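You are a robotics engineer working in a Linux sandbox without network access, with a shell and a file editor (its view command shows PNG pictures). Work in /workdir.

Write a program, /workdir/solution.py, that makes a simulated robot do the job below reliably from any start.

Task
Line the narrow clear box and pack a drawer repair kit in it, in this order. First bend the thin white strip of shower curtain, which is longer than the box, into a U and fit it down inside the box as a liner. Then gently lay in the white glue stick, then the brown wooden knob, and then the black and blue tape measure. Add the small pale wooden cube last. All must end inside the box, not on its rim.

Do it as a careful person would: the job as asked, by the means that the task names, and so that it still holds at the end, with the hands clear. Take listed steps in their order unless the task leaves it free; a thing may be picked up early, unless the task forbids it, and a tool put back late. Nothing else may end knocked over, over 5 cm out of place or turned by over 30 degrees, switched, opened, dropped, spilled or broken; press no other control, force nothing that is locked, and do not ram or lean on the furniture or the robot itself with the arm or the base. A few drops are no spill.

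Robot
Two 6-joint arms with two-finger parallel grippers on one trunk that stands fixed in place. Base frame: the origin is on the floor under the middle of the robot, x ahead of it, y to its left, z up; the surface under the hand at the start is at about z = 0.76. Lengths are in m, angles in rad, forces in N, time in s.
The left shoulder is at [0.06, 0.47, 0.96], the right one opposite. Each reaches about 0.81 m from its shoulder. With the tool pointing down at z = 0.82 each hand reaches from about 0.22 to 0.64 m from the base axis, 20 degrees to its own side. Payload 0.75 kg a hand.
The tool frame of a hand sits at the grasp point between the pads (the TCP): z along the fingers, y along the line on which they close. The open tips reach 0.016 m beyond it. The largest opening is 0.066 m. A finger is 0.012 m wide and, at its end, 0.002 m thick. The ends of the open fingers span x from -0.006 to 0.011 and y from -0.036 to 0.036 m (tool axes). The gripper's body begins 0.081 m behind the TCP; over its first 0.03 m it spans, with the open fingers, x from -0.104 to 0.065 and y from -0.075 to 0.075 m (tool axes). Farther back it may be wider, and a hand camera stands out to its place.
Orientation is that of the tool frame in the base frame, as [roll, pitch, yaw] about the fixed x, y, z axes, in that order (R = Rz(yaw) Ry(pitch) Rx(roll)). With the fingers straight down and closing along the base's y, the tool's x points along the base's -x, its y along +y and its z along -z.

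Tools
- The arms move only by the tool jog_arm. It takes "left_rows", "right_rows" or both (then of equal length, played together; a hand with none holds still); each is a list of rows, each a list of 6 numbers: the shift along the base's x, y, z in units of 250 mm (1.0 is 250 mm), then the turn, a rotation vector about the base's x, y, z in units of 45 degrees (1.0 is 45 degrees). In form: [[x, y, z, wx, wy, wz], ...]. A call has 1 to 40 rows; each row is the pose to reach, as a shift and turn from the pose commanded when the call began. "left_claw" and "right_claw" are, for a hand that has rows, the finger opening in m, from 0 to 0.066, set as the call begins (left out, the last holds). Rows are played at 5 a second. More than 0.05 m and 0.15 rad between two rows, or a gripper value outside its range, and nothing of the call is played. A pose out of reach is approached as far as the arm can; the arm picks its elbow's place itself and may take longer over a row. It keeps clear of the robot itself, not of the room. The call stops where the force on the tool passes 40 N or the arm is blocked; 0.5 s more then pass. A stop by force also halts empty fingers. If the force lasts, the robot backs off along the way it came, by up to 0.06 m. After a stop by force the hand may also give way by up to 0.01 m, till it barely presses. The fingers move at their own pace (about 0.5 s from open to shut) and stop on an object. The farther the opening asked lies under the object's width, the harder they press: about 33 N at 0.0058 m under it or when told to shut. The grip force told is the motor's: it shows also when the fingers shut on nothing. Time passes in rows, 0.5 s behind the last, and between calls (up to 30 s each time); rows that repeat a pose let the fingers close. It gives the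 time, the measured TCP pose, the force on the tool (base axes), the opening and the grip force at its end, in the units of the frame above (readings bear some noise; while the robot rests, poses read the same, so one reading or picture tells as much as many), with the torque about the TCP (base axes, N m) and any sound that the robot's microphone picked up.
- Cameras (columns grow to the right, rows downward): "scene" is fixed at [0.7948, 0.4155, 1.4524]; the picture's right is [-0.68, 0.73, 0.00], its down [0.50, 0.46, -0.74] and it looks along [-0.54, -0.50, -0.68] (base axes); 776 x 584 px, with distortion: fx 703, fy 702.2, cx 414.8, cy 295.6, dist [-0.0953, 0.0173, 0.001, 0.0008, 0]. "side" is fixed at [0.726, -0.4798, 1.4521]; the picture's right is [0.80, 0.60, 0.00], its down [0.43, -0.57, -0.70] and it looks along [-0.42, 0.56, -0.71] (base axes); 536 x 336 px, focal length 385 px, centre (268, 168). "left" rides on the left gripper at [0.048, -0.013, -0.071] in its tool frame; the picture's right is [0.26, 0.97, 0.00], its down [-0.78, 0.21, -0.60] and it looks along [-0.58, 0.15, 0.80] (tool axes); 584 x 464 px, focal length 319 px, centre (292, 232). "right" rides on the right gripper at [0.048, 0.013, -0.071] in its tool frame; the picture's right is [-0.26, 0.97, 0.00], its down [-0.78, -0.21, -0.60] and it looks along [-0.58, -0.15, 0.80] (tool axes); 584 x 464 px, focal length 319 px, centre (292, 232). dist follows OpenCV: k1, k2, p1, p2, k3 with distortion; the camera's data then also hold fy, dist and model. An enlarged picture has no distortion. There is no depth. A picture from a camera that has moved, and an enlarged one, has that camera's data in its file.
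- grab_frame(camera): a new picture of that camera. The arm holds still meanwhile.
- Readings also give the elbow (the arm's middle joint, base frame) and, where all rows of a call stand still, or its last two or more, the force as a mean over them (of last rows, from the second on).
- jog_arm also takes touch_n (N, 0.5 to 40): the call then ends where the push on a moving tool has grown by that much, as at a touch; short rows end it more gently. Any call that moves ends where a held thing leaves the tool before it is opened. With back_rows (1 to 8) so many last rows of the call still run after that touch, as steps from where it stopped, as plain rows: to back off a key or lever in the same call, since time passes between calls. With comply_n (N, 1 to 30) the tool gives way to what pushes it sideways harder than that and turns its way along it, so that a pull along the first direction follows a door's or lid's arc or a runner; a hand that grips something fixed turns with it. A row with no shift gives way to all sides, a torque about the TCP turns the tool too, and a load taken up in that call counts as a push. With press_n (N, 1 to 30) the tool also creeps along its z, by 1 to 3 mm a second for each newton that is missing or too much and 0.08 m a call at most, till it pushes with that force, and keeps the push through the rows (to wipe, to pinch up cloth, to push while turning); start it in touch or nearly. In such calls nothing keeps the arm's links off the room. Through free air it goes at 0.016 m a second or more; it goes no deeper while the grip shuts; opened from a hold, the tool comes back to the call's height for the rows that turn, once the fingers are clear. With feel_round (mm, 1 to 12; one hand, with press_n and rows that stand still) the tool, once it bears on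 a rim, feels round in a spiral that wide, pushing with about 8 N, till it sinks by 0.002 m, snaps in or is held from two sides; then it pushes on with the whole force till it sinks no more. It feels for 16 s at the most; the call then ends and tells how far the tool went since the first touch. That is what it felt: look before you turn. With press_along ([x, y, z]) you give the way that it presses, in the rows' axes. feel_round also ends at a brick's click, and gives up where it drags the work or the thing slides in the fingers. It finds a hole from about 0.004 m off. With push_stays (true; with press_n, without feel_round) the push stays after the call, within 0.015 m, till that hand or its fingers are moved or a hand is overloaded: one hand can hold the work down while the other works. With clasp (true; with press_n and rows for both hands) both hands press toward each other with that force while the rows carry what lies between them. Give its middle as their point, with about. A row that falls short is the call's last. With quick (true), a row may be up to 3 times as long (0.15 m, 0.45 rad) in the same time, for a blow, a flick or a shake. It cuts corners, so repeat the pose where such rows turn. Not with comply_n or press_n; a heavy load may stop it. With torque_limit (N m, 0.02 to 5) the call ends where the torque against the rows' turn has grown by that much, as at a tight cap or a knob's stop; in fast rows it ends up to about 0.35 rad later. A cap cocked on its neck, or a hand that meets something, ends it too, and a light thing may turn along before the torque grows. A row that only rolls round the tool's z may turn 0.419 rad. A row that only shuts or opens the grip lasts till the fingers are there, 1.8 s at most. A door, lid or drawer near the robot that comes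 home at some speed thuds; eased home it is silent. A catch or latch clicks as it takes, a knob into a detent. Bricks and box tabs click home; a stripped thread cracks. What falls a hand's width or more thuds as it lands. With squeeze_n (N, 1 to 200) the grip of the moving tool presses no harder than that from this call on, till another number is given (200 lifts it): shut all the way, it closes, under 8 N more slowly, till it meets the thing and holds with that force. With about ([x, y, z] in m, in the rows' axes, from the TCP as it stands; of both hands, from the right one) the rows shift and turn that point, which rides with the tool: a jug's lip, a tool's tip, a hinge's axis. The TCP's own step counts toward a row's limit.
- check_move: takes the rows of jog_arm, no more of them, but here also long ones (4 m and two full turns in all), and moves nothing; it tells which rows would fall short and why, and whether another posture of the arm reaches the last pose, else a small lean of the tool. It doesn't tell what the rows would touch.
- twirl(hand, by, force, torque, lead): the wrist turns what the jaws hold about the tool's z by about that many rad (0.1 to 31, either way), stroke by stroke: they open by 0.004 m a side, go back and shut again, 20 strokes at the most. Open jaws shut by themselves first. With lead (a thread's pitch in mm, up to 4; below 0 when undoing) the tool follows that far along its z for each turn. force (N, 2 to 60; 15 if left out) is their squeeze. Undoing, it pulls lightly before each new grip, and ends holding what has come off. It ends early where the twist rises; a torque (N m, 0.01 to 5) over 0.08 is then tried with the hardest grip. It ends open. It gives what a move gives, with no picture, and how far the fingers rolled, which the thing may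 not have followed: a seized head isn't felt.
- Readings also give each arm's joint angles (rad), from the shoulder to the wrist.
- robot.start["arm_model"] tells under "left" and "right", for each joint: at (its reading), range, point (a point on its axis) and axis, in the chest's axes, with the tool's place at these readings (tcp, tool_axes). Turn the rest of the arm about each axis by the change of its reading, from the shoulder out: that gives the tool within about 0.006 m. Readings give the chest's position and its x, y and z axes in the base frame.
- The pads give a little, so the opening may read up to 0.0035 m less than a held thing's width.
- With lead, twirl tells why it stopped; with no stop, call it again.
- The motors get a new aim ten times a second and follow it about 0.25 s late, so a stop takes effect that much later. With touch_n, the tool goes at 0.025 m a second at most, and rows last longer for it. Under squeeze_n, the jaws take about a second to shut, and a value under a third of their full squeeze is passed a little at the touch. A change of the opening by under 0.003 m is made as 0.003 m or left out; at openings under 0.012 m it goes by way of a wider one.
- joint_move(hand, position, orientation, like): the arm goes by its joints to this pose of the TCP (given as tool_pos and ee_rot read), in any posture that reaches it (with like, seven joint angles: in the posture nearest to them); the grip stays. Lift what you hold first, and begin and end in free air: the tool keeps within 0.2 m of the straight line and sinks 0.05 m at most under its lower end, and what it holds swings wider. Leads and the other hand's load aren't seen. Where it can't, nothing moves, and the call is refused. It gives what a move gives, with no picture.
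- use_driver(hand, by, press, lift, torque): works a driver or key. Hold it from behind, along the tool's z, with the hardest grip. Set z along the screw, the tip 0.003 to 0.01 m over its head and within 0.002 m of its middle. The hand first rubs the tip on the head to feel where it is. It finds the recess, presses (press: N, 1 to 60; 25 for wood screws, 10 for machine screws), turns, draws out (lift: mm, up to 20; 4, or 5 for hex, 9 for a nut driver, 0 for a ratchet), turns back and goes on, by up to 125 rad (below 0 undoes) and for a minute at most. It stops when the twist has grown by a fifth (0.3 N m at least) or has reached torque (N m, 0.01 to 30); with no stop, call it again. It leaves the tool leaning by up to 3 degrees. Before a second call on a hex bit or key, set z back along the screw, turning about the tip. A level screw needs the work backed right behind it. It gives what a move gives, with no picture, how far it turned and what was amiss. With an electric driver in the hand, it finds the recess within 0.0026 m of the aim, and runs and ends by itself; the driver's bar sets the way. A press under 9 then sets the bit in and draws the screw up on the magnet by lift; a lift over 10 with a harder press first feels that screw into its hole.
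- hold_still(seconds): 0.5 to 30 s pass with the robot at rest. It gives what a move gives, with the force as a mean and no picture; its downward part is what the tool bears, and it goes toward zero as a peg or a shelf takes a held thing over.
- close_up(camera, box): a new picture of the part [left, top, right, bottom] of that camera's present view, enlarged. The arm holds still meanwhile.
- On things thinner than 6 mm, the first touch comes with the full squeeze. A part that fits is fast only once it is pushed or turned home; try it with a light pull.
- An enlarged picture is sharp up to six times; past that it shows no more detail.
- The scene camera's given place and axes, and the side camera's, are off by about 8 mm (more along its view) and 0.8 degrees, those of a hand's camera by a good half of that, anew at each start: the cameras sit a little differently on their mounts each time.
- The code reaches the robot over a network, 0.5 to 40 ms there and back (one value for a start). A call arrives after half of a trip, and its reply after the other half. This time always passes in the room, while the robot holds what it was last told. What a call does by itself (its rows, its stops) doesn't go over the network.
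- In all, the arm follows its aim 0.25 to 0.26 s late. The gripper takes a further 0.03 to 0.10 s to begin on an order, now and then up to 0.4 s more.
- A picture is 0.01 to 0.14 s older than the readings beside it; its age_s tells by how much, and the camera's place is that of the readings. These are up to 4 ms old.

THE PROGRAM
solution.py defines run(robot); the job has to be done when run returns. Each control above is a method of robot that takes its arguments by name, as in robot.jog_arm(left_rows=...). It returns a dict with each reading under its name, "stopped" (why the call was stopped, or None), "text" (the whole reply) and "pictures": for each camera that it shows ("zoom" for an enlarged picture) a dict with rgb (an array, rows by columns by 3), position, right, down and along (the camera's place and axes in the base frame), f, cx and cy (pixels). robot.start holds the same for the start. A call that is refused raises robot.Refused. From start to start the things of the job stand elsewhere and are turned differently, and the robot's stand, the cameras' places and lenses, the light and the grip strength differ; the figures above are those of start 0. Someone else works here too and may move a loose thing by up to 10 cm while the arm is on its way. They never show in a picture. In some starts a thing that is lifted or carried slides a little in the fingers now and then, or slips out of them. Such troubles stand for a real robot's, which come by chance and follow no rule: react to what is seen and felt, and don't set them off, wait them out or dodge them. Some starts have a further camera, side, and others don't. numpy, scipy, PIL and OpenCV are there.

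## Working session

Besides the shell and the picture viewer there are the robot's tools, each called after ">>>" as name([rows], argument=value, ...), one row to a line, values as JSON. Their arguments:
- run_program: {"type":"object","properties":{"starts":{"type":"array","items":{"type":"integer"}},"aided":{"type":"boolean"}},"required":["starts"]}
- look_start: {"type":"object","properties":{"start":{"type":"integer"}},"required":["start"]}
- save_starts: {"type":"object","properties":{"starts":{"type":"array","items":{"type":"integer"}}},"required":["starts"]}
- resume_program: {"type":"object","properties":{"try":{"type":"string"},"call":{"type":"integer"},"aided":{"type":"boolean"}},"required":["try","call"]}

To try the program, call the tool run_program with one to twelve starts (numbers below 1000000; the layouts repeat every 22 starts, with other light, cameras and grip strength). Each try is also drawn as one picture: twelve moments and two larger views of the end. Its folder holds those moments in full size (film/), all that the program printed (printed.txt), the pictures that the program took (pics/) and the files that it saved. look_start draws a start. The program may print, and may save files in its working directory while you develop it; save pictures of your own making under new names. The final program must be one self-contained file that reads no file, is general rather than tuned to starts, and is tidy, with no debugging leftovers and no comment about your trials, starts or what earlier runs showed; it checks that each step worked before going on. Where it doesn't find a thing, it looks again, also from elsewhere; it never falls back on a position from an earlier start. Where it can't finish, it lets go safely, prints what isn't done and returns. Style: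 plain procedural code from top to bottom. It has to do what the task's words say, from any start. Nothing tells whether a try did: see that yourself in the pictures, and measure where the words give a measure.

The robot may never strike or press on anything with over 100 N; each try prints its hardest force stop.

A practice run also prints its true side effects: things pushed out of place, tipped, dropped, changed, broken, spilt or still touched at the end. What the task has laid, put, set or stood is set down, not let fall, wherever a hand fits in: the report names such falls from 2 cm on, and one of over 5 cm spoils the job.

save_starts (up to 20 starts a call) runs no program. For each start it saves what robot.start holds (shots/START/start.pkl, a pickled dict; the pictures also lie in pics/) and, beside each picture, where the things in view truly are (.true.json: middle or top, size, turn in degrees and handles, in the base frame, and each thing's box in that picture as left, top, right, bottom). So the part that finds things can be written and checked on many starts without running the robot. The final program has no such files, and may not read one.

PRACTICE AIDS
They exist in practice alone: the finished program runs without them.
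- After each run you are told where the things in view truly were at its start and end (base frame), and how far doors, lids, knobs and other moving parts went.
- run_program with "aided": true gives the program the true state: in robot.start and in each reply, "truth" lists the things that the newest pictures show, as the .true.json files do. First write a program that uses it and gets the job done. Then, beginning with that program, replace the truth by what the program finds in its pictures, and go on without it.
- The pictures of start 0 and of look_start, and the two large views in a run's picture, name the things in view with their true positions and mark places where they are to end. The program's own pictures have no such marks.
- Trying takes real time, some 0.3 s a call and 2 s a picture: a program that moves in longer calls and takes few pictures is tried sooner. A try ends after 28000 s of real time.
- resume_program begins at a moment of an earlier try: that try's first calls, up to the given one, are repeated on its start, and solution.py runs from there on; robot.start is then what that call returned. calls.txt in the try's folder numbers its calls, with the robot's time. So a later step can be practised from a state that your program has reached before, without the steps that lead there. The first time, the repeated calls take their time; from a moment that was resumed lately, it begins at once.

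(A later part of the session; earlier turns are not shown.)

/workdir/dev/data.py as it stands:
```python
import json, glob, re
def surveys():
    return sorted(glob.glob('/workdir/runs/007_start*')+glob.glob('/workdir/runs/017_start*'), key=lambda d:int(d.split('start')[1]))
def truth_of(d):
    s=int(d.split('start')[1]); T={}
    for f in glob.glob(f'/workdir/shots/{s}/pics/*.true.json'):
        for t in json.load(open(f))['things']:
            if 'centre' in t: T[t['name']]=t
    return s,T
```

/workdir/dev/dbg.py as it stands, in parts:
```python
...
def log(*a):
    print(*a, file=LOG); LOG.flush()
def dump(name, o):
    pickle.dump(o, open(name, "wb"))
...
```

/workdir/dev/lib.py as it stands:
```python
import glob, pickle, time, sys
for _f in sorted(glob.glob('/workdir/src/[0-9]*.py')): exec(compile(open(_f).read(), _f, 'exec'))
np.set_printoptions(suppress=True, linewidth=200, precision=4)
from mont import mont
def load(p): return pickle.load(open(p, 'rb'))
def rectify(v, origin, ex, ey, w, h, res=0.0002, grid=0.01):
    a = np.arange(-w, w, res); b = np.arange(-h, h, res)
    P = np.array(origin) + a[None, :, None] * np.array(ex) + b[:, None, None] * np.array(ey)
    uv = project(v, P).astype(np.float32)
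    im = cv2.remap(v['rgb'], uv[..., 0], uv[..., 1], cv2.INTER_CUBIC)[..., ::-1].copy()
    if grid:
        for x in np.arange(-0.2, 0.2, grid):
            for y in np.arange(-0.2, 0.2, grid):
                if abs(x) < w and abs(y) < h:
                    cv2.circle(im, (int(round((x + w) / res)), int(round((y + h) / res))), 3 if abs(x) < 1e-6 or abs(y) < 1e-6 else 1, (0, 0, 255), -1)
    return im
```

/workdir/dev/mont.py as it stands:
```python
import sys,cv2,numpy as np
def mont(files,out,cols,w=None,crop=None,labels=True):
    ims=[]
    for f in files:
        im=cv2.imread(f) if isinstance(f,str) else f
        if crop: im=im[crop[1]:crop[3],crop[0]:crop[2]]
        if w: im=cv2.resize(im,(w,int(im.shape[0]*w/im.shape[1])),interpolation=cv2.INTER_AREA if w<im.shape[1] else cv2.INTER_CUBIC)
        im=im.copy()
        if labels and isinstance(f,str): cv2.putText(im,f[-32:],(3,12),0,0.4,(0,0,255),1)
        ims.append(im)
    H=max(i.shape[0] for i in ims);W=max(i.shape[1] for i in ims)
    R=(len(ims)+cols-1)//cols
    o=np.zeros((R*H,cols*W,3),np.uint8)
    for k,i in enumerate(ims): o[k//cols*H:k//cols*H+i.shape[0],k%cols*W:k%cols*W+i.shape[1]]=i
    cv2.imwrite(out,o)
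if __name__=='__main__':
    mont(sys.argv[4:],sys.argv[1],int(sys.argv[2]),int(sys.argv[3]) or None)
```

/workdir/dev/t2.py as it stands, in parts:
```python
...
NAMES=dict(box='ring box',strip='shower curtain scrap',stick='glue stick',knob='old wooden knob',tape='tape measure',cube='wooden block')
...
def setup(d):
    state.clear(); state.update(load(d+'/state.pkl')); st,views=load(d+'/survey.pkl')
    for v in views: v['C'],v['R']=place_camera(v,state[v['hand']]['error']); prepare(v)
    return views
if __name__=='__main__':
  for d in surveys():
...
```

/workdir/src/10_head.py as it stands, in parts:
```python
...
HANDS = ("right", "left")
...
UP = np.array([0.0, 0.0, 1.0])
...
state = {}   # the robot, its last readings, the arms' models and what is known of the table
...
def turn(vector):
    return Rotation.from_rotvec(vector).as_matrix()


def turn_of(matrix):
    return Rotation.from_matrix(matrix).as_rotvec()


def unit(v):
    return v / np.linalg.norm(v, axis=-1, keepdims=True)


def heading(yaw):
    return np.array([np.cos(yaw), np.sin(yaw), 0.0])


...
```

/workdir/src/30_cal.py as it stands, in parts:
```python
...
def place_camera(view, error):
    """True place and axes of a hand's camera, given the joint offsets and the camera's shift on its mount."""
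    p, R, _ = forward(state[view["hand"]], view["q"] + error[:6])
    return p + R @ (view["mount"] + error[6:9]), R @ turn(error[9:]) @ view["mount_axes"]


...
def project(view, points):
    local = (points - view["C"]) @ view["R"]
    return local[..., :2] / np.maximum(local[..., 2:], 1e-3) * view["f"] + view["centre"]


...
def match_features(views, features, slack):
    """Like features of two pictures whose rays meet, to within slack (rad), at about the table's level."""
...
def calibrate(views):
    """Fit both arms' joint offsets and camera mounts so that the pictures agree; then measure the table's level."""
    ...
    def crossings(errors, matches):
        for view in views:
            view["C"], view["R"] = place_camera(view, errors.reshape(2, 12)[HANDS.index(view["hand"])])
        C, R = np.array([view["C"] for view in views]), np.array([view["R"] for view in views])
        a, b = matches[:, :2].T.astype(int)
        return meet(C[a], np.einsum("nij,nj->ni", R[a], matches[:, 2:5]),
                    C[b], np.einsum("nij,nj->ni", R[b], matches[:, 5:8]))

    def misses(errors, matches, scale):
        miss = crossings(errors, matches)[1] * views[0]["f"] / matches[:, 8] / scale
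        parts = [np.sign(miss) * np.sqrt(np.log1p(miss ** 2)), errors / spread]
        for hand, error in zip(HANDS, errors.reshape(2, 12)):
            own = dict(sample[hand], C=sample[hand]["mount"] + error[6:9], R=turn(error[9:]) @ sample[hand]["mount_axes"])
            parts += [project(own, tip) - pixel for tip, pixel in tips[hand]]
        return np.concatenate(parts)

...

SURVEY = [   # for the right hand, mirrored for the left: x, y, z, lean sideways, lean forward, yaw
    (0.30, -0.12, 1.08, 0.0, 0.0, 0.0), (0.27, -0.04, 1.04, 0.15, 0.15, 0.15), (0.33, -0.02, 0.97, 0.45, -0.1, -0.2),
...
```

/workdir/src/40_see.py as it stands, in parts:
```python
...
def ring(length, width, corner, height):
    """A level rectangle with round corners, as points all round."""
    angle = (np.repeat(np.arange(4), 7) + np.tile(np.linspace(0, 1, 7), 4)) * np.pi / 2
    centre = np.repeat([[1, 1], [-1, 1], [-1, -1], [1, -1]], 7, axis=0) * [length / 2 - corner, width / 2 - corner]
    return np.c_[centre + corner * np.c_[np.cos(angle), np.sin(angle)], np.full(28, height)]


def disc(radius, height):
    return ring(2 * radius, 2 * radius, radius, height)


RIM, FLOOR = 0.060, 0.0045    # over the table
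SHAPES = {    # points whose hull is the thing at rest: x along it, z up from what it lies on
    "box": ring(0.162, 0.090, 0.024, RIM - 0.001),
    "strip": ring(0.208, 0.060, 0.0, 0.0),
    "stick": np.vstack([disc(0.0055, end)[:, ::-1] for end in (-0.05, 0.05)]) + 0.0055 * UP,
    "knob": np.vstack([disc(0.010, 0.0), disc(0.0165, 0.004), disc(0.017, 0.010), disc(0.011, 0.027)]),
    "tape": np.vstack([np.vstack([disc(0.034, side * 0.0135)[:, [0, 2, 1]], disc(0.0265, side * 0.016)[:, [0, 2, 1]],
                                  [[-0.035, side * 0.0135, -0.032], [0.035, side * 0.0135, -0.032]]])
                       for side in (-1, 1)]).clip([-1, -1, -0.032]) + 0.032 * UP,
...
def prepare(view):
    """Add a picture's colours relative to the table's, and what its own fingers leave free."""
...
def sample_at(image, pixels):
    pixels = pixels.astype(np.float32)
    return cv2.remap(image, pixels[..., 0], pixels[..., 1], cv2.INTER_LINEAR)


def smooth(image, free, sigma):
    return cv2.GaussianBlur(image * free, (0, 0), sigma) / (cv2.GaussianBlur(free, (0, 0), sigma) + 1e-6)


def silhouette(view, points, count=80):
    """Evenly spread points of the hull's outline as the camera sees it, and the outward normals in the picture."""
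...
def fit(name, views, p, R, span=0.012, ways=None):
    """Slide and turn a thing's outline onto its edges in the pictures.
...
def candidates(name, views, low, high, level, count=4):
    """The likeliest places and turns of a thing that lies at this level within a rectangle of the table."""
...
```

```bash
cd /workdir; python3 - <<'E'
import re
s=open('src/40_see.py').read()
s=s.replace('ring(0.162, 0.090, 0.024, RIM - 0.001)','ring(0.163, 0.091, 0.026, RIM)').replace('ring(0.208, 0.060, 0.0, 0.0)','ring(0.208, 0.060, 0.0, 0.001)')
s=s.replace('disc(0.0165, 0.004), disc(0.017, 0.010)','disc(0.0155, 0.004), disc(0.016, 0.010)')
s=s.replace('disc(0.034, side * 0.0135)','disc(0.0345, side * 0.0145)').replace('disc(0.0265, side * 0.016)','disc(0.026, side * 0.018)').replace('[[-0.035, side * 0.0135, -0.032], [0.035, side * 0.0135, -0.032]]','[[-0.0355, side * 0.0145, -0.032], [0.0355, side * 0.0145, -0.032]]')
open('src/40_see.py','w').write(s)
s=open('src/30_cal.py').read()
old=s[s.index("    def misses(errors, matches, scale):"):s.index("SURVEY = [")]
new='''    def misses(errors, matches, scale, flat):
        points, miss = crossings(errors, matches)
        rise = points[flat, 2] - points[flat, 2].sum() / max(len(flat), 1)
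        miss = np.r_[miss * views[0]["f"] / matches[:, 8] / scale, rise / LEVELSD]
        parts = [np.sign(miss) * np.sqrt(np.log1p(miss ** 2)), errors / spread]
        if len(flat) and PRIOR: parts.append([(points[flat, 2].mean() - 0.7603) / PRIOR])
        for hand, error in zip(HANDS, errors.reshape(2, 12)):
            own = dict(sample[hand], C=sample[hand]["mount"] + error[6:9], R=turn(error[9:]) @ sample[hand]["mount_axes"])
            parts += [project(own, tip) - pixel for tip, pixel in tips[hand]]
        return np.concatenate(parts)

    errors, flat = np.concatenate([state[hand]["error"] for hand in HANDS]), []
    for slack, scales in ((0.1, (8, 3, 1)), (0.01, (0.7, 0.7))):
        matches = match_features(views, features, slack)
        if len(matches) < 100:
            return False
        for scale in scales:
            errors = optimize.least_squares(misses, errors, x_scale=spread, args=(matches, scale, flat), max_nfev=12).x
            points, miss = crossings(errors, matches)
            good = np.abs(miss) * views[0]["f"] < 0.7
            levels = np.arange(0.74, 0.78, 0.0002)
            state["table"] = levels[np.exp(-((points[good, 2] - levels[:, None]) / 0.0015) ** 2).sum(axis=1).argmax()]
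            if slack < 0.1 and LEVELSD < 1:
                flat = np.flatnonzero(good & (np.abs(points[:, 2] - state["table"]) < 0.003) & (points[:, 0] < 0.65))
    for hand, error in zip(HANDS, errors.reshape(2, 12)):
        state[hand]["error"] = error
    return good.sum() > 300


'''
open('/tmp/cal_new.py','w').write(s.replace(old,new))
E
cat > dev/t3.py <<'E'
import sys; sys.path.insert(0,'/workdir/dev')
from t2 import *
import lib
exec(open('/tmp/cal_new.py').read(), lib.__dict__)
cache={}
_ff=lib.find_features
def ff(view,f):
    k=view['q'].tobytes()
    if k not in cache: cache[k]=_ff(view,f)
    return cache[k]
lib.find_features=ff
for d in surveys()[int(sys.argv[1])::2]:
  s,T=truth_of(d)
  for lib.LEVELSD,lib.PRIOR in ((10,0),(0.002,0),(0.002,0.0005)):
    views=setup(d)
    for h in HANDS: state[h]['error']=np.zeros(12)
    for v in views: v['C'],v['R']=place_camera(v,np.zeros(12))
    lib.calibrate(views)
    for v in views: v['C'],v['R']=place_camera(v,state[v['hand']]['error']); prepare(v)
    A,B,C=[],[],[]
    for n in NAMES:
        c=np.array(T[NAMES[n]]['centre'])[:2]
        f=max([fit(n,views,p,R) for p,R in candidates(n,views,c-0.02,c+0.02,state['table']+(0.009 if n=='stick' else 0),2)],key=lambda f:f['clear'])
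        A.append(c); B.append(f['p'][:2]); C.append(f['clear'])
    A,B=np.array(A),np.array(B); a,b=A@[1,1j],B@[1,1j]
    k=((b-b.mean())*np.conj(a-a.mean())).sum()/(np.abs(a-a.mean())**2).sum()
    r=(b-b.mean())-k/abs(k)*(a-a.mean())
    print(s,lib.LEVELSD,lib.PRIOR,'T %.4f'%state['table'],'shift',((B-A).mean(0)*1e3).round(1),'scale %.4f yaw %.2f'%(abs(k),np.degrees(np.angle(k))),'rms %.2f'%(np.sqrt((abs(r)**2).mean())*1e3),'clear %.3f'%np.mean(C),flush=True)
E
export OMP_NUM_THREADS=1 OPENBLAS_NUM_THREADS=1; python3 dev/t3.py 0 > /tmp/o0 & python3 dev/t3.py 1 > /tmp/o1; wait; cat /tmp/o0 /tmp/o1
```

```text
0 10 0 T 0.7594 shift [ 0.4 -4. ] scale 0.9990 yaw -0.58 rms 0.44 clear 0.788
0 0.002 0 T 0.7596 shift [ 0.4 -4. ] scale 0.9991 yaw -0.57 rms 0.43 clear 0.783
0 0.002 0.0005 T 0.7598 shift [ 0.3 -4. ] scale 0.9991 yaw -0.58 rms 0.46 clear 0.784
3 10 0 T 0.7598 shift [ 1.7 -1.5] scale 0.9976 yaw 0.13 rms 0.55 clear 0.759
3 0.002 0 T 0.7602 shift [ 1.7 -1.4] scale 0.9980 yaw 0.15 rms 0.49 clear 0.759
3 0.002 0.0005 T 0.7602 shift [ 1.7 -1.4] scale 0.9980 yaw 0.15 rms 0.49 clear 0.759
5 10 0 T 0.7562 shift [2.6 2.5] scale 1.0004 yaw 0.59 rms 0.48 clear 0.810
5 0.002 0 T 0.7572 shift [2.6 2.5] scale 1.0002 yaw 0.59 rms 0.43 clear 0.810
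5 0.002 0.0005 T 0.7582 shift [2.5 2.5] scale 1.0003 yaw 0.56 rms 0.49 clear 0.810
9 10 0 T 0.7558 shift [-7.4  1.6] scale 0.9974 yaw 0.25 rms 0.92 clear 0.721
9 0.002 0 T 0.7566 shift [-7.3  1.7] scale 0.9977 yaw 0.27 rms 0.85 clear 0.719
9 0.002 0.0005 T 0.7576 shift [-7.3  1.6] scale 0.9977 yaw 0.25 rms 0.82 clear 0.719
16 10 0 T 0.7600 shift [1.7 1.1] scale 0.9996 yaw -0.07 rms 0.65 clear 0.823
16 0.002 0 T 0.7596 shift [1.6 0.9] scale 0.9996 yaw -0.09 rms 0.55 clear 0.827
16 0.002 0.0005 T 0.7598 shift [1.6 0.9] scale 0.9996 yaw -0.09 rms 0.55 clear 0.826
21 10 0 T 0.7626 shift [0.3 5.1] scale 1.0014 yaw 1.01 rms 0.45 clear 0.766
21 0.002 0 T 0.7628 shift [-0.1  5.1] scale 1.0010 yaw 1.03 rms 0.42 clear 0.764
21 0.002 0.0005 T 0.7620 shift [-0.  5.] scale 1.0009 yaw 1.04 rms 0.41 clear 0.765
2 10 0 T 0.7578 shift [-4.9  1. ] scale 0.9961 yaw -0.00 rms 0.89 clear 0.753
2 0.002 0 T 0.7582 shift [-4.7  1.2] scale 0.9966 yaw 0.02 rms 0.78 clear 0.756
2 0.002 0.0005 T 0.7590 shift [-4.7  1.3] scale 0.9965 yaw 0.01 rms 0.78 clear 0.756
4 10 0 T 0.7568 shift [ 0.8 -2.4] scale 1.0000 yaw -0.35 rms 0.59 clear 0.818
4 0.002 0 T 0.7566 shift [ 1.  -2.9] scale 0.9997 yaw -0.41 rms 0.69 clear 0.817
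4 0.002 0.0005 T 0.7584 shift [ 0.8 -2.7] scale 0.9993 yaw -0.41 rms 0.70 clear 0.818
8 10 0 T 0.7604 shift [-1.8 -5.5] scale 1.0007 yaw -0.64 rms 0.20 clear 0.811
8 0.002 0 T 0.7606 shift [-2.  -5.6] scale 1.0005 yaw -0.67 rms 0.24 clear 0.811
8 0.002 0.0005 T 0.7604 shift [-2.  -5.6] scale 1.0005 yaw -0.67 rms 0.24 clear 0.811
12 10 0 T 0.7610 shift [-2.1 -0.2] scale 1.0040 yaw 0.23 rms 1.02 clear 0.790
12 0.002 0 T 0.7600 shift [-1.9 -0.2] scale 1.0037 yaw 0.26 rms 0.92 clear 0.791
12 0.002 0.0005 T 0.7602 shift [-1.9 -0.2] scale 1.0038 yaw 0.26 rms 0.94 clear 0.791
20 10 0 T 0.7588 shift [-3.2  0.6] scale 1.0038 yaw 0.24 rms 1.34 clear 0.801
20 0.002 0 T 0.7584 shift [-3.3  0.5] scale 1.0035 yaw 0.26 rms 1.33 clear 0.802
20 0.002 0.0005 T 0.7590 shift [-3.2  0.6] scale 1.0035 yaw 0.27 rms 1.29 clear 0.802
```

```bash
cd /workdir; python3 - <<'E'
import sys; sys.path.insert(0,'/workdir/dev')
from t2 import *
views=setup('runs/007_start0')
a=state['right']; print(a['point'],a['axis'],a['range'],a['at']); print((a['point']-a['tcp'])@a['axes'])
P=state['dbg'][2]; k=P[:,2]>0.80
P=P[k]; 
from scipy.spatial import cKDTree
n=np.array([len(x) for x in cKDTree(P).query_ball_point(P,0.012)]); P=P[n>=4]
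for y in np.arange(-0.7,0.6,0.1):
    q=P[(P[:,1]>=y)&(P[:,1]<y+0.1)&(P[:,0]>0.45)]
    if len(q): print('%.1f'%y,len(q),q[q[:,0].argmin()],q[q[:,2].argmax()])
E
```

```text
[[ 0.0602 -0.4702  0.9119]
 [ 0.0602 -0.4702  0.96  ]
 [ 0.1486 -0.3578  1.2304]
 [ 0.2717 -0.201   1.2141]
 [ 0.3333 -0.1227  1.2059]
 [ 0.3324 -0.1236  1.1012]] [[ 0.      0.      1.    ]
 [-0.7863  0.6179  0.    ]
 [-0.7863  0.6179  0.    ]
 [ 0.6159  0.7836 -0.0814]
 [-0.7862  0.618   0.002 ]
 [-0.0093 -0.0087 -0.9999]] [[-3.0543  3.0543]
 [-1.8151  1.2217]
 [ 0.0349  3.1067]
 [-3.0543  3.0543]
 [-1.8326  2.1991]
 [-3.0543  3.0543]] [0.9048 0.2906 1.3617 0.0019 1.5019 0.9025]
[[ 0.2709 -0.3446  0.0996]
 [ 0.2713 -0.345   0.0515]
 [ 0.1851 -0.2351 -0.2206]
 [ 0.0617 -0.0783 -0.2067]
 [-0.0001 -0.     -0.1997]
 [-0.0001 -0.     -0.095 ]]
-0.4 5 [ 0.6477 -0.335   0.8204] [ 0.6489 -0.3351  0.8213]
-0.2 6 [ 0.646  -0.1077  0.8323] [ 0.647  -0.1426  0.9055]
-0.1 11 [ 0.6243 -0.0729  0.8249] [ 0.6508 -0.0353  0.8597]
-0.0 12 [0.9048 0.0536 0.8364] [0.9056 0.0587 0.8418]
```

```bash
cd /workdir; cat > dev/t4.py <<'E'
from t2 import *
rng=np.random.default_rng(0)
res={n:[] for n in NAMES}; neg={n:[] for n in NAMES}
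for d in surveys():
    views=setup(d); s,T=truth_of(d)
    for n in sys.argv[1:] or NAMES:
        c=np.array(T[NAMES[n]]['centre'])[:2]
        f=max([fit(n,views,p,R) for p,R in candidates(n,views,c-0.02,c+0.02,state['table']+(0.009 if n=='stick' else 0),2)],key=lambda f:f['clear'])
        for v in views:
            if sample_at(v['free'],project(v,f['p']+SHAPES[n]@f['R'].T)[None]).mean()<0.7: continue
            g=fit(n,[v],f['p']+np.r_[rng.uniform(-.008,.008,2),0],turn(rng.uniform(-.07,.07)*UP)@f['R'])
            res[n].append((np.linalg.norm(g['p']-f['p'])*1e3,0 if n=='knob' else abs(np.degrees(turn_of(g['R']@f['R'].T)[2])),g['clear'],g['seen']))
            g=fit(n,[v],f['p']+heading(rng.uniform(0,6.3))*rng.uniform(0.03,0.1),turn(rng.uniform(-.2,.2)*UP)@f['R'])
            if g['seen']>0.4: neg[n].append(g['clear'])
for n in res:
    if res[n]:
        r=np.array(res[n]); print(n,len(r),'pos',np.percentile(r[:,0],[50,90,100]).round(1),'yaw',np.percentile(r[:,1],[50,90,100]).round(1),'clear',np.percentile(r[:,2],[0,5,50]).round(2),'neg',np.percentile(neg[n],[50,90,100]).round(2))
E
cd dev; python3 t4.py
```

```text
box 99 pos [ 1.9  4.1 13.9] yaw [0.6 1.6 4.5] clear [0.53 0.7  0.82] neg [0.42 0.56 0.69]
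strip 77 pos [ 0.4  1.4 16.9] yaw [0.1 0.4 5.5] clear [0.04 0.2  0.81] neg [0.17 0.6  0.72]
stick 61 pos [1.  1.9 2.6] yaw [0.1 0.3 0.6] clear [0.72 0.77 0.86] neg [0.39 0.51 0.76]
knob 91 pos [0.5 1.7 4.2] yaw [0. 0. 0.] clear [0.46 0.65 0.87] neg [0.   0.03 0.08]
tape 82 pos [0.8 1.8 6.1] yaw [0.6 2.  6.8] clear [0.43 0.56 0.75] neg [0.07 0.24 0.41]
cube 75 pos [0.4 0.7 2.1] yaw [0.6 1.3 2.4] clear [0.57 0.7  0.82] neg [0.   0.1  0.79]
```

```bash
cd /workdir; python3 - <<'E'
import sys; sys.path.insert(0,'/workdir/dev')
from t2 import *
views=setup('runs/007_start0')
f=fit('box',views,np.array([0.4,-0.004,state['table']]),turn((np.pi/2-0.0095)*UP)); print(f)
z=load('runs/008_start0/zooms.pkl')
ims=[]
for v in z[:3]+[views[2],views[14],views[12]]:
    im=rectify(v,f['p']+0.060*UP,f['R'][:,0],f['R'][:,1],0.1,0.065,0.00022,grid=0)
    g=cv2.cvtColor(im,cv2.COLOR_BGR2GRAY).astype(np.float32); g=np.log(g+8); g=128+900*(g-cv2.GaussianBlur(g,(0,0),40))
    im=cv2.cvtColor(g.clip(0,255).astype(np.uint8),cv2.COLOR_GRAY2BGR)
    for p in SHAPES['box']: cv2.circle(im,(int((p[0]+0.1)/0.00022),int((p[1]+0.065)/0.00022)),2,(0,0,255),-1)
    cv2.putText(im,str(((v['C']-f['p'])@f['R']).round(2)),(5,20),0,0.7,(0,0,255),2)
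    ims.append(im)
cv2.imwrite('/tmp/a.png',np.vstack([np.hstack(ims[k:k+2]) for k in (0,2,4)]))
E
```

```text
{'p': array([ 0.4005, -0.0042,  0.7594]), 'R': array([[ 0.0121, -0.9999,  0.    ],
       [ 0.9999,  0.0121,  0.    ],
       [ 0.    ,  0.    ,  1.    ]]), 'clear': np.float64(0.7796662994667333), 'seen': np.float64(9.444714307785034)}
```

View /tmp/a.png

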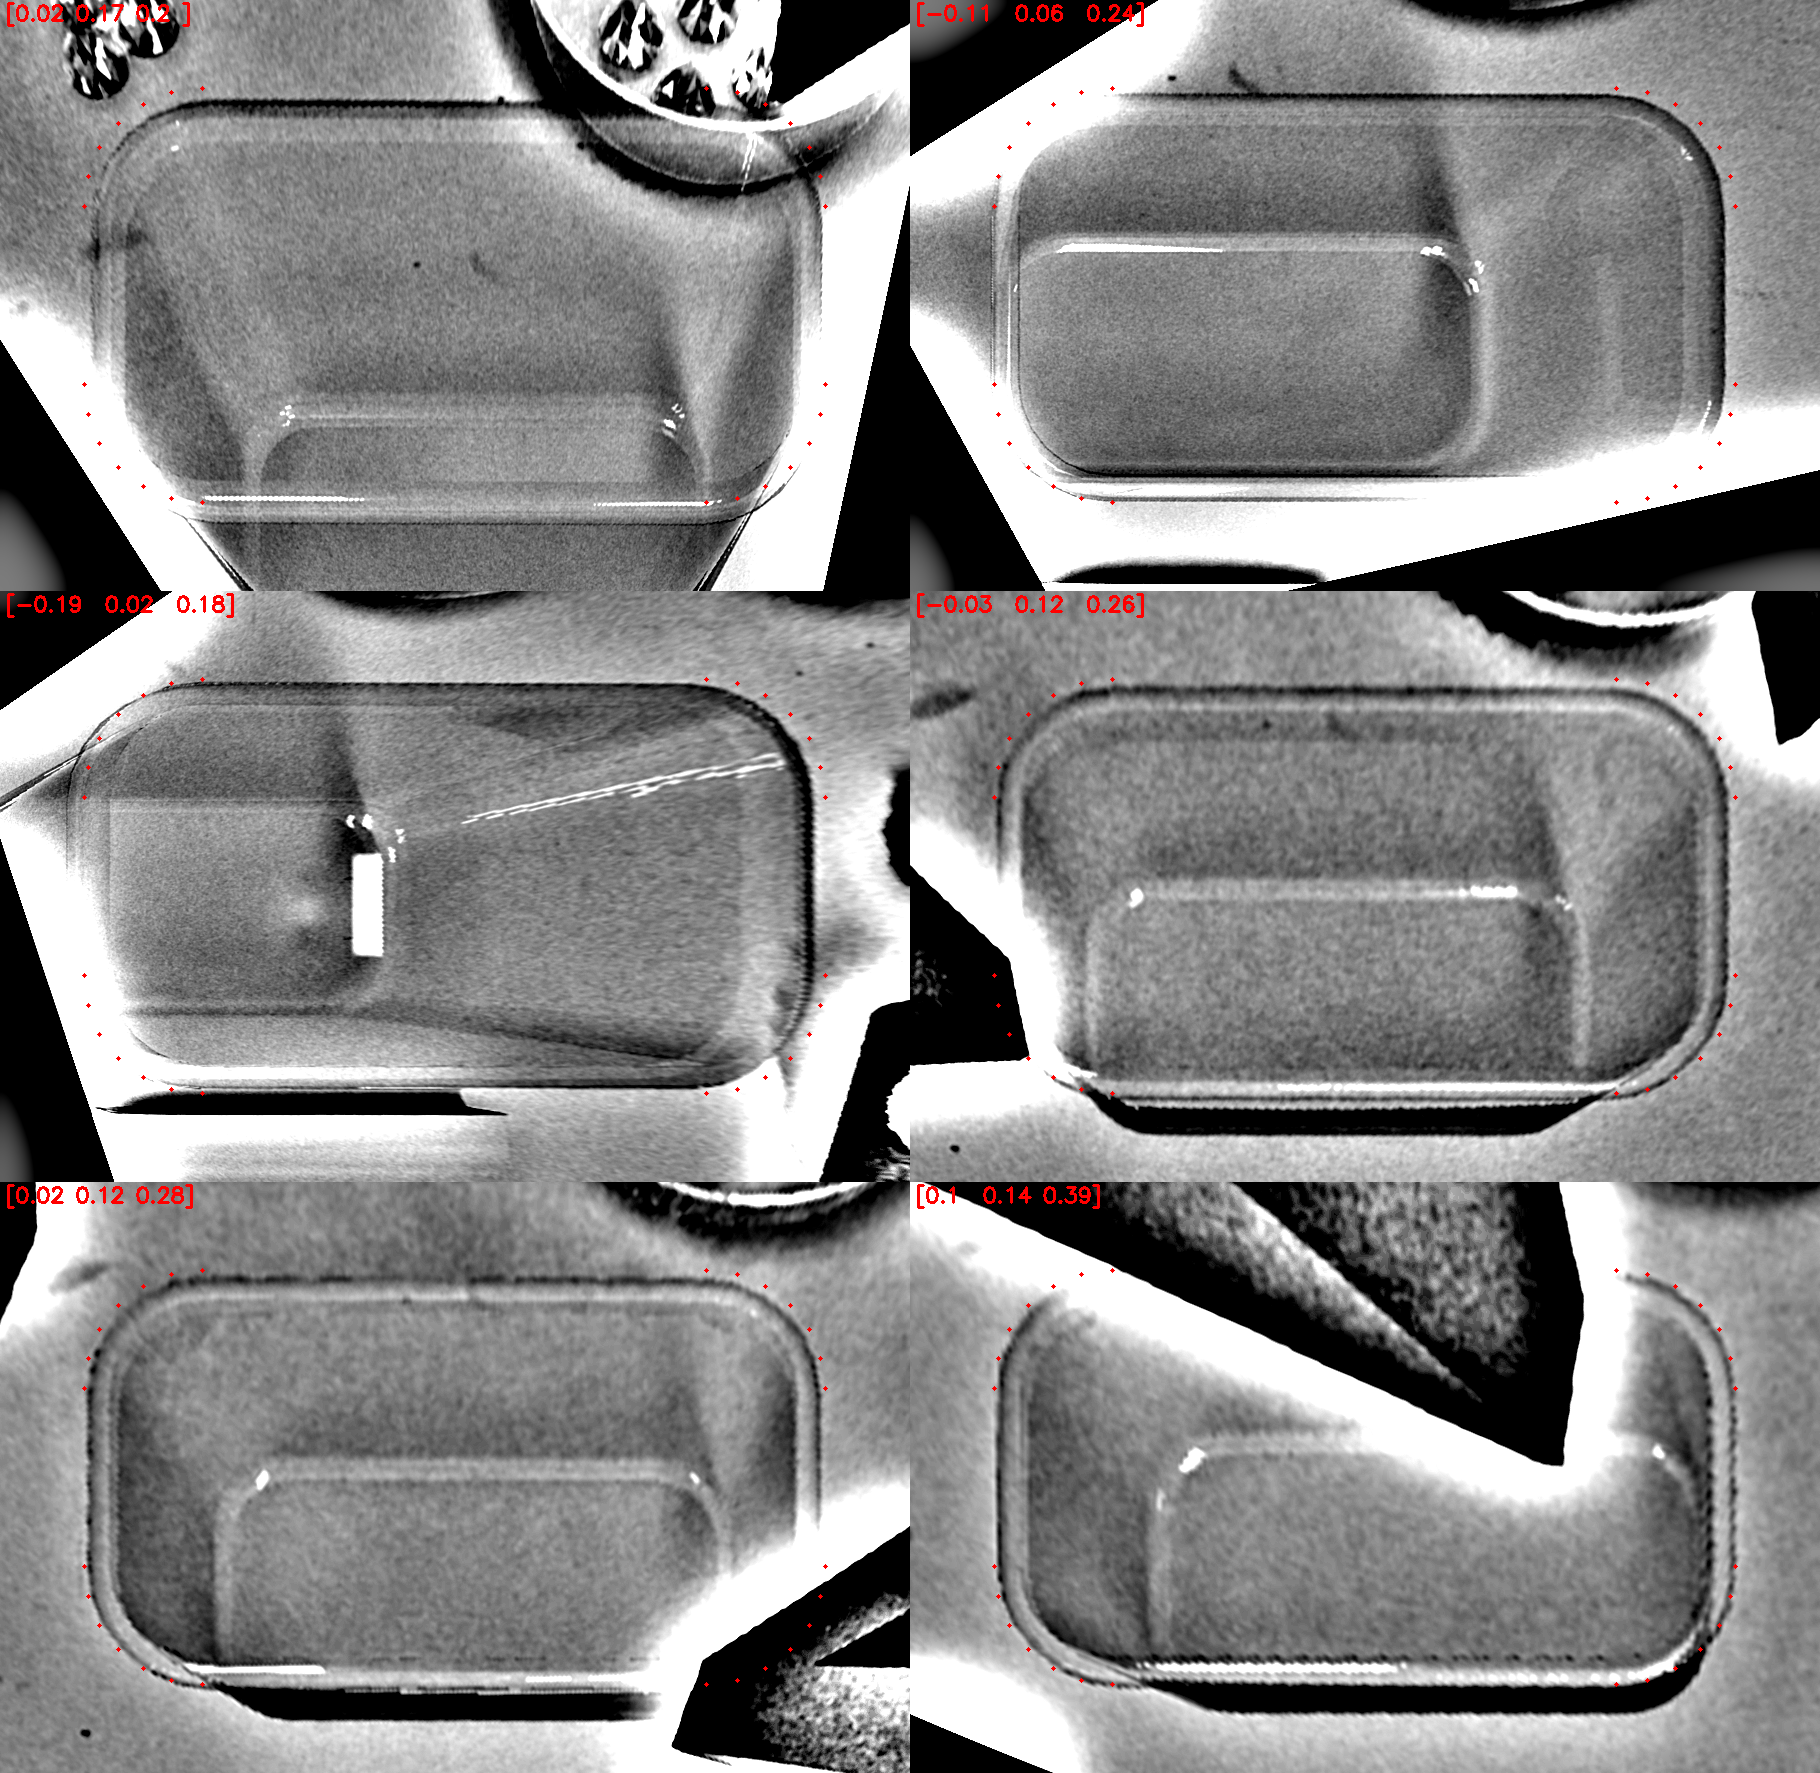

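```bash
cd /workdir; cat > dev/t5.py <<'E'
from t2 import *
import lib
data=[]
for d in surveys():
    views=setup(d); s,T=truth_of(d); c=np.array(T['ring box']['centre'])[:2]
    f=max([fit('box',views,p,R) for p,R in candidates('box',views,c-0.02,c+0.02,state['table'],2)],key=lambda f:f['clear'])
    data.append(([v for v in views if sample_at(v['free'],project(v,f['p']+SHAPES['box']@f['R'].T)[None]).mean()>0.7],f))
_cue=lib.cue
lib.cue=lambda v,n: -_cue(v,'box') if n=='box2' else _cue(v,n)
def ev(n,shape,step,neg=False):
    SHAPES[n]=shape; STEP[n]=step; rng=np.random.default_rng(0); r=[]; ng=[]
    for views,f in data:
        f=fit(n,views,f['p'],f['R'],0.006)
        for v in views:
            g=fit(n,[v],f['p']+np.r_[rng.uniform(-.008,.008,2),0],turn(rng.uniform(-.07,.07)*UP)@f['R'])
            r.append((np.linalg.norm(g['p']-f['p'])*1e3,abs(np.degrees(turn_of(g['R']@f['R'].T)[2])),g['clear'],f['clear']))
            g=fit(n,[v],f['p']+heading(rng.uniform(0,6.3))*rng.uniform(0.03,0.1),turn(rng.uniform(-.2,.2)*UP)@f['R'])
            if g['seen']>0.4: ng.append(g['clear'])
    r=np.array(r); print('pos',np.percentile(r[:,0],[50,90,100]).round(1),'yaw',np.percentile(r[:,1],[50,90,100]).round(1),'clear',np.percentile(r[:,2],[0,5,50]).round(2),'multi %.3f'%r[:,3].mean(),'neg',np.percentile(ng,[50,90,100]).round(2),flush=True)
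if sys.argv[1]=='0':
  for z in (0.056,0.0575,0.059):
    print('unsigned',z,end=' '); ev('box',ring(0.162,0.09,0.025,z),0.03)
  print('unsigned two',end=' '); ev('box',np.vstack([ring(0.162,0.09,0.025,0.056),ring(0.159,0.087,0.024,0.060)]),0.03)
  print('signed rim',end=' '); ev('box2',ring(0.162,0.09,0.025,0.0575),0.03)
else:
  for z,b,st in ((0.057,0.0,0.03),(0.0585,0.0,0.03),(0.0585,0.004,0.03),(0.0585,0.004,0.06)):
    print('signed',z,b,st,end=' '); ev('box2',np.vstack([ring(0.162,0.09,0.025,z),ring(0.142,0.072,0.018,b)]),st)
E
cd dev; export OMP_NUM_THREADS=1 OPENBLAS_NUM_THREADS=1; python3 t5.py 0 > /tmp/o0 & python3 t5.py 1 > /tmp/o1; wait; cat /tmp/o0 /tmp/o1
```

```text
unsigned 0.056 pos [ 3.   6.5 13.9] yaw [0.5 1.5 4.9] clear [0.62 0.69 0.83] multi 0.744 neg [0.38 0.51 0.63]
unsigned 0.0575 pos [ 2.7  5.6 10.8] yaw [0.5 1.7 5.8] clear [0.58 0.68 0.83] multi 0.774 neg [0.39 0.52 0.62]
unsigned 0.059 pos [ 1.9  4.3 11.8] yaw [0.7 1.9 6.3] clear [0.62 0.68 0.83] multi 0.773 neg [0.39 0.51 0.62]
unsigned two pos [ 2.7  5.2 13.8] yaw [0.6 1.4 6.8] clear [0.6  0.7  0.83] multi 0.750 neg [0.38 0.5  0.6 ]
signed rim pos [ 3.3 10.5 21.8] yaw [0.8 2.3 8.9] clear [0.07 0.4  0.59] multi 0.507 neg [0.23 0.35 0.48]
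signed 0.057 0.0 0.03 pos [ 3.4  7.7 17.4] yaw [ 0.9  3.7 11.2] clear [0.26 0.38 0.61] multi 0.512 neg [0.22 0.33 0.47]
signed 0.0585 0.0 0.03 pos [ 1.8  7.1 25.4] yaw [0.7 2.3 8.5] clear [0.25 0.39 0.64] multi 0.576 neg [0.21 0.33 0.46]
signed 0.0585 0.004 0.03 pos [ 2.6  8.3 16.1] yaw [1.  4.9 9.9] clear [0.28 0.36 0.6 ] multi 0.533 neg [0.2  0.33 0.47]
signed 0.0585 0.004 0.06 pos [ 2.3  7.1 15.7] yaw [0.7 3.4 9.9] clear [0.21 0.28 0.52] multi 0.451 neg [0.16 0.3  0.45]
```

```bash
cd /workdir; cat > dev/t6.py <<'E'
from t2 import *
import lib, os
def gauge(views,T):
    A,B=[],[]
    for n in ('strip','stick','knob','tape','cube'):
        c=np.array(T[NAMES[n]]['centre'])[:2]
        f=max([fit(n,views,p,R) for p,R in candidates(n,views,c-0.02,c+0.02,state['table']+(0.009 if n=='stick' else 0),2)],key=lambda f:f['clear'])
        A.append(c); B.append(f['p'][:2])
    a,b=np.array(A)@[1,1j],np.array(B)@[1,1j]
    k=((b-b.mean())*np.conj(a-a.mean())).sum(); k/=abs(k)
    return k,b.mean()-k*a.mean()
data=[]
for d in surveys():
    views=setup(d); s,T=truth_of(d)
    if not os.path.exists(d+'/gauge.pkl'): pickle.dump(gauge(views,T),open(d+'/gauge.pkl','wb'))
    k,t=load(d+'/gauge.pkl'); c=k*(np.array(T['ring box']['centre'])[:2]@[1,1j])+t
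    f=dict(p=np.array([c.real,c.imag,state['table']]),R=turn((np.radians(T['ring box']['yaw'])+np.angle(k))*UP))
    data.append(([v for v in views if sample_at(v['free'],project(v,f['p']+SHAPES['box']@f['R'].T)[None]).mean()>0.7],f))
MODE=[0]
def edge_scores(name, views, cues, p, R, shifts, turns, size):
    score, seen = np.zeros((2, len(shifts)))
    for view, image in zip(views, cues):
      wide = np.clip(size * view["f"] / np.linalg.norm(p - view["C"]), MODE[1], 12)
      image = smooth(image, view["free"], 0.6 * wide)
      for shape,kind in MODE[0]:
        points, normals = silhouette(view, p + shape @ R.T)
        pixels = project(view, (points - p) @ turns.transpose(0, 2, 1) + p + shifts[:, None])
        ends = [pixels + wide * way for way in (-normals, normals, normals[:, ::-1] * [1, -1], normals[:, ::-1] * [-1, 1])]
        inside, outside, ahead, behind = (sample_at(image, end) for end in ends)
        free = sample_at(view["free"], ends[0]) * sample_at(view["free"], ends[1])
        d=outside-inside
        if kind=='u': step=np.abs(d)
        elif kind=='s': step=np.maximum(d,-0.5*d)
        elif kind=='n': step=np.maximum(-d,0.5*d)
        elif kind=='r':
            step=np.maximum(np.abs(d),2*(inside+outside-2*sample_at(image,pixels)))
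        step = np.maximum(step - np.abs(ahead - behind), 0)
        score += (free * np.tanh(step / STEP[name])).mean(axis=1)/len(MODE[0])
        seen += free.mean(axis=1)/len(MODE[0])
    return score, seen
lib.edge_scores=edge_scores
def ev(tag,shapes,step=0.03,wide=1.3):
    n='box'; MODE[:]=[shapes,wide]; STEP[n]=step; rng=np.random.default_rng(0); r=[]; ng=[]; m=[]
    for views,f in data:
        g=fit(n,views,f['p'],f['R'],0.006); m.append(np.linalg.norm(g['p']-f['p'])*1e3)
        for v in views:
            g=fit(n,[v],f['p']+np.r_[rng.uniform(-.008,.008,2),0],turn(rng.uniform(-.07,.07)*UP)@f['R'])
            e=(g['p']-f['p'])*1e3; w=unit((v['C']-f['p'])*[1,1,0])
            r.append((e@w,e@np.cross(UP,w),abs(np.degrees(turn_of(g['R']@f['R'].T)[2])),g['clear']))
            g=fit(n,[v],f['p']+heading(rng.uniform(0,6.3))*rng.uniform(0.03,0.1),turn(rng.uniform(-.2,.2)*UP)@f['R'])
            if g['seen']>0.4: ng.append(g['clear'])
    r=np.array(r); P=lambda x,q:np.percentile(x,q).round(1)
    print(tag,'multi',P(m,[50,100]),'toward',P(r[:,0],[0,10,50,90,100]),'side',P(abs(r[:,1]),[50,90,100]),'yaw',P(r[:,2],[50,90,100]),'clear',np.percentile(r[:,3],[0,5,50]).round(2),'neg',np.percentile(ng,[90,100]).round(2),flush=True)
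one=ring(0.162,0.09,0.025,0.0585)
two=np.vstack([ring(0.162,0.09,0.025,0.056),ring(0.161,0.089,0.025,0.059)])
inner=ring(0.148,0.077,0.019,0.060)
if __name__=='__main__':
  if sys.argv[1]=='0':
    ev('one u',[(one,'u')]); ev('two u',[(two,'u')]); ev('two s',[(two,'s')]); ev('two s .06',[(two,'s')],0.06); ev('two s w1',[(two,'s')],0.04,1.0)
  else:
    ev('one r',[(one,'r')]); ev('two r',[(two,'r')]); ev('two s + inner',[(two,'s'),(inner,'u')]); ev('two r + inner',[(two,'r'),(inner,'u')]);  ev('two r w2',[(two,'r')],0.05,2.0)
E
cd dev; export OMP_NUM_THREADS=1 OPENBLAS_NUM_THREADS=1; python3 -c "import t6"; python3 t6.py 0 > /tmp/o0 & python3 t6.py 1 > /tmp/o1; wait; cat /tmp/o0 /tmp/o1
```

```text
one u multi [1.7 2.5] toward [-5.  -2.4 -0.2  2.3  6.9] side [ 1.2  2.2 11.9] yaw [0.5 1.6 6. ] clear [0.58 0.7  0.84] neg [0.54 0.62]
two u multi [2.1 3.1] toward [-3.6 -2.5 -1.   1.   8.4] side [1.2 2.2 9.6] yaw [0.5 1.2 3.4] clear [0.64 0.72 0.84] neg [0.52 0.6 ]
two s multi [3. 4.] toward [-6.  -4.  -1.3  1.6  9.6] side [1.6 3.5 9.5] yaw [0.6 2.2 4.2] clear [0.53 0.59 0.72] neg [0.46 0.52]
two s .06 multi [3.  7.2] toward [-6.4 -4.9 -1.7  0.8  9.7] side [ 1.9  4.3 10.2] yaw [0.6 2.8 6.6] clear [0.36 0.43 0.54] neg [0.35 0.45]
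two s w1 multi [1.9 3.8] toward [-6.4 -3.6 -1.5  1.1  9.5] side [ 1.5  3.8 10.2] yaw [0.5 2.1 4.1] clear [0.41 0.49 0.66] neg [0.39 0.49]
one r multi [0.5 1.4] toward [-1.9 -0.9  0.2  1.1  2. ] side [0.5 1.  6.8] yaw [0.4 1.  2.1] clear [0.71 0.87 0.92] neg [0.58 0.68]
two r multi [0.6 1.3] toward [-2.6 -1.5 -0.5  0.5  1.4] side [0.5 1.1 2.6] yaw [0.3 0.9 3.5] clear [0.81 0.87 0.92] neg [0.58 0.67]
two s + inner multi [1.9 4. ] toward [-4.8 -3.2  0.1  4.  17.6] side [ 1.4  3.2 11.2] yaw [0.4 2.4 5.6] clear [0.49 0.54 0.6 ] neg [0.43 0.55]
two r + inner multi [0.5 1. ] toward [-4.8 -1.9  0.9  2.7  3.9] side [0.6 1.8 3.1] yaw [0.5 1.5 4. ] clear [0.61 0.64 0.72] neg [0.48 0.6 ]
two r w2 multi [0.4 0.9] toward [-3.1 -1.4 -0.5  0.6  2.2] side [0.4 0.9 5.2] yaw [0.3 0.8 3. ] clear [0.7  0.78 0.89] neg [0.54 0.64]
```

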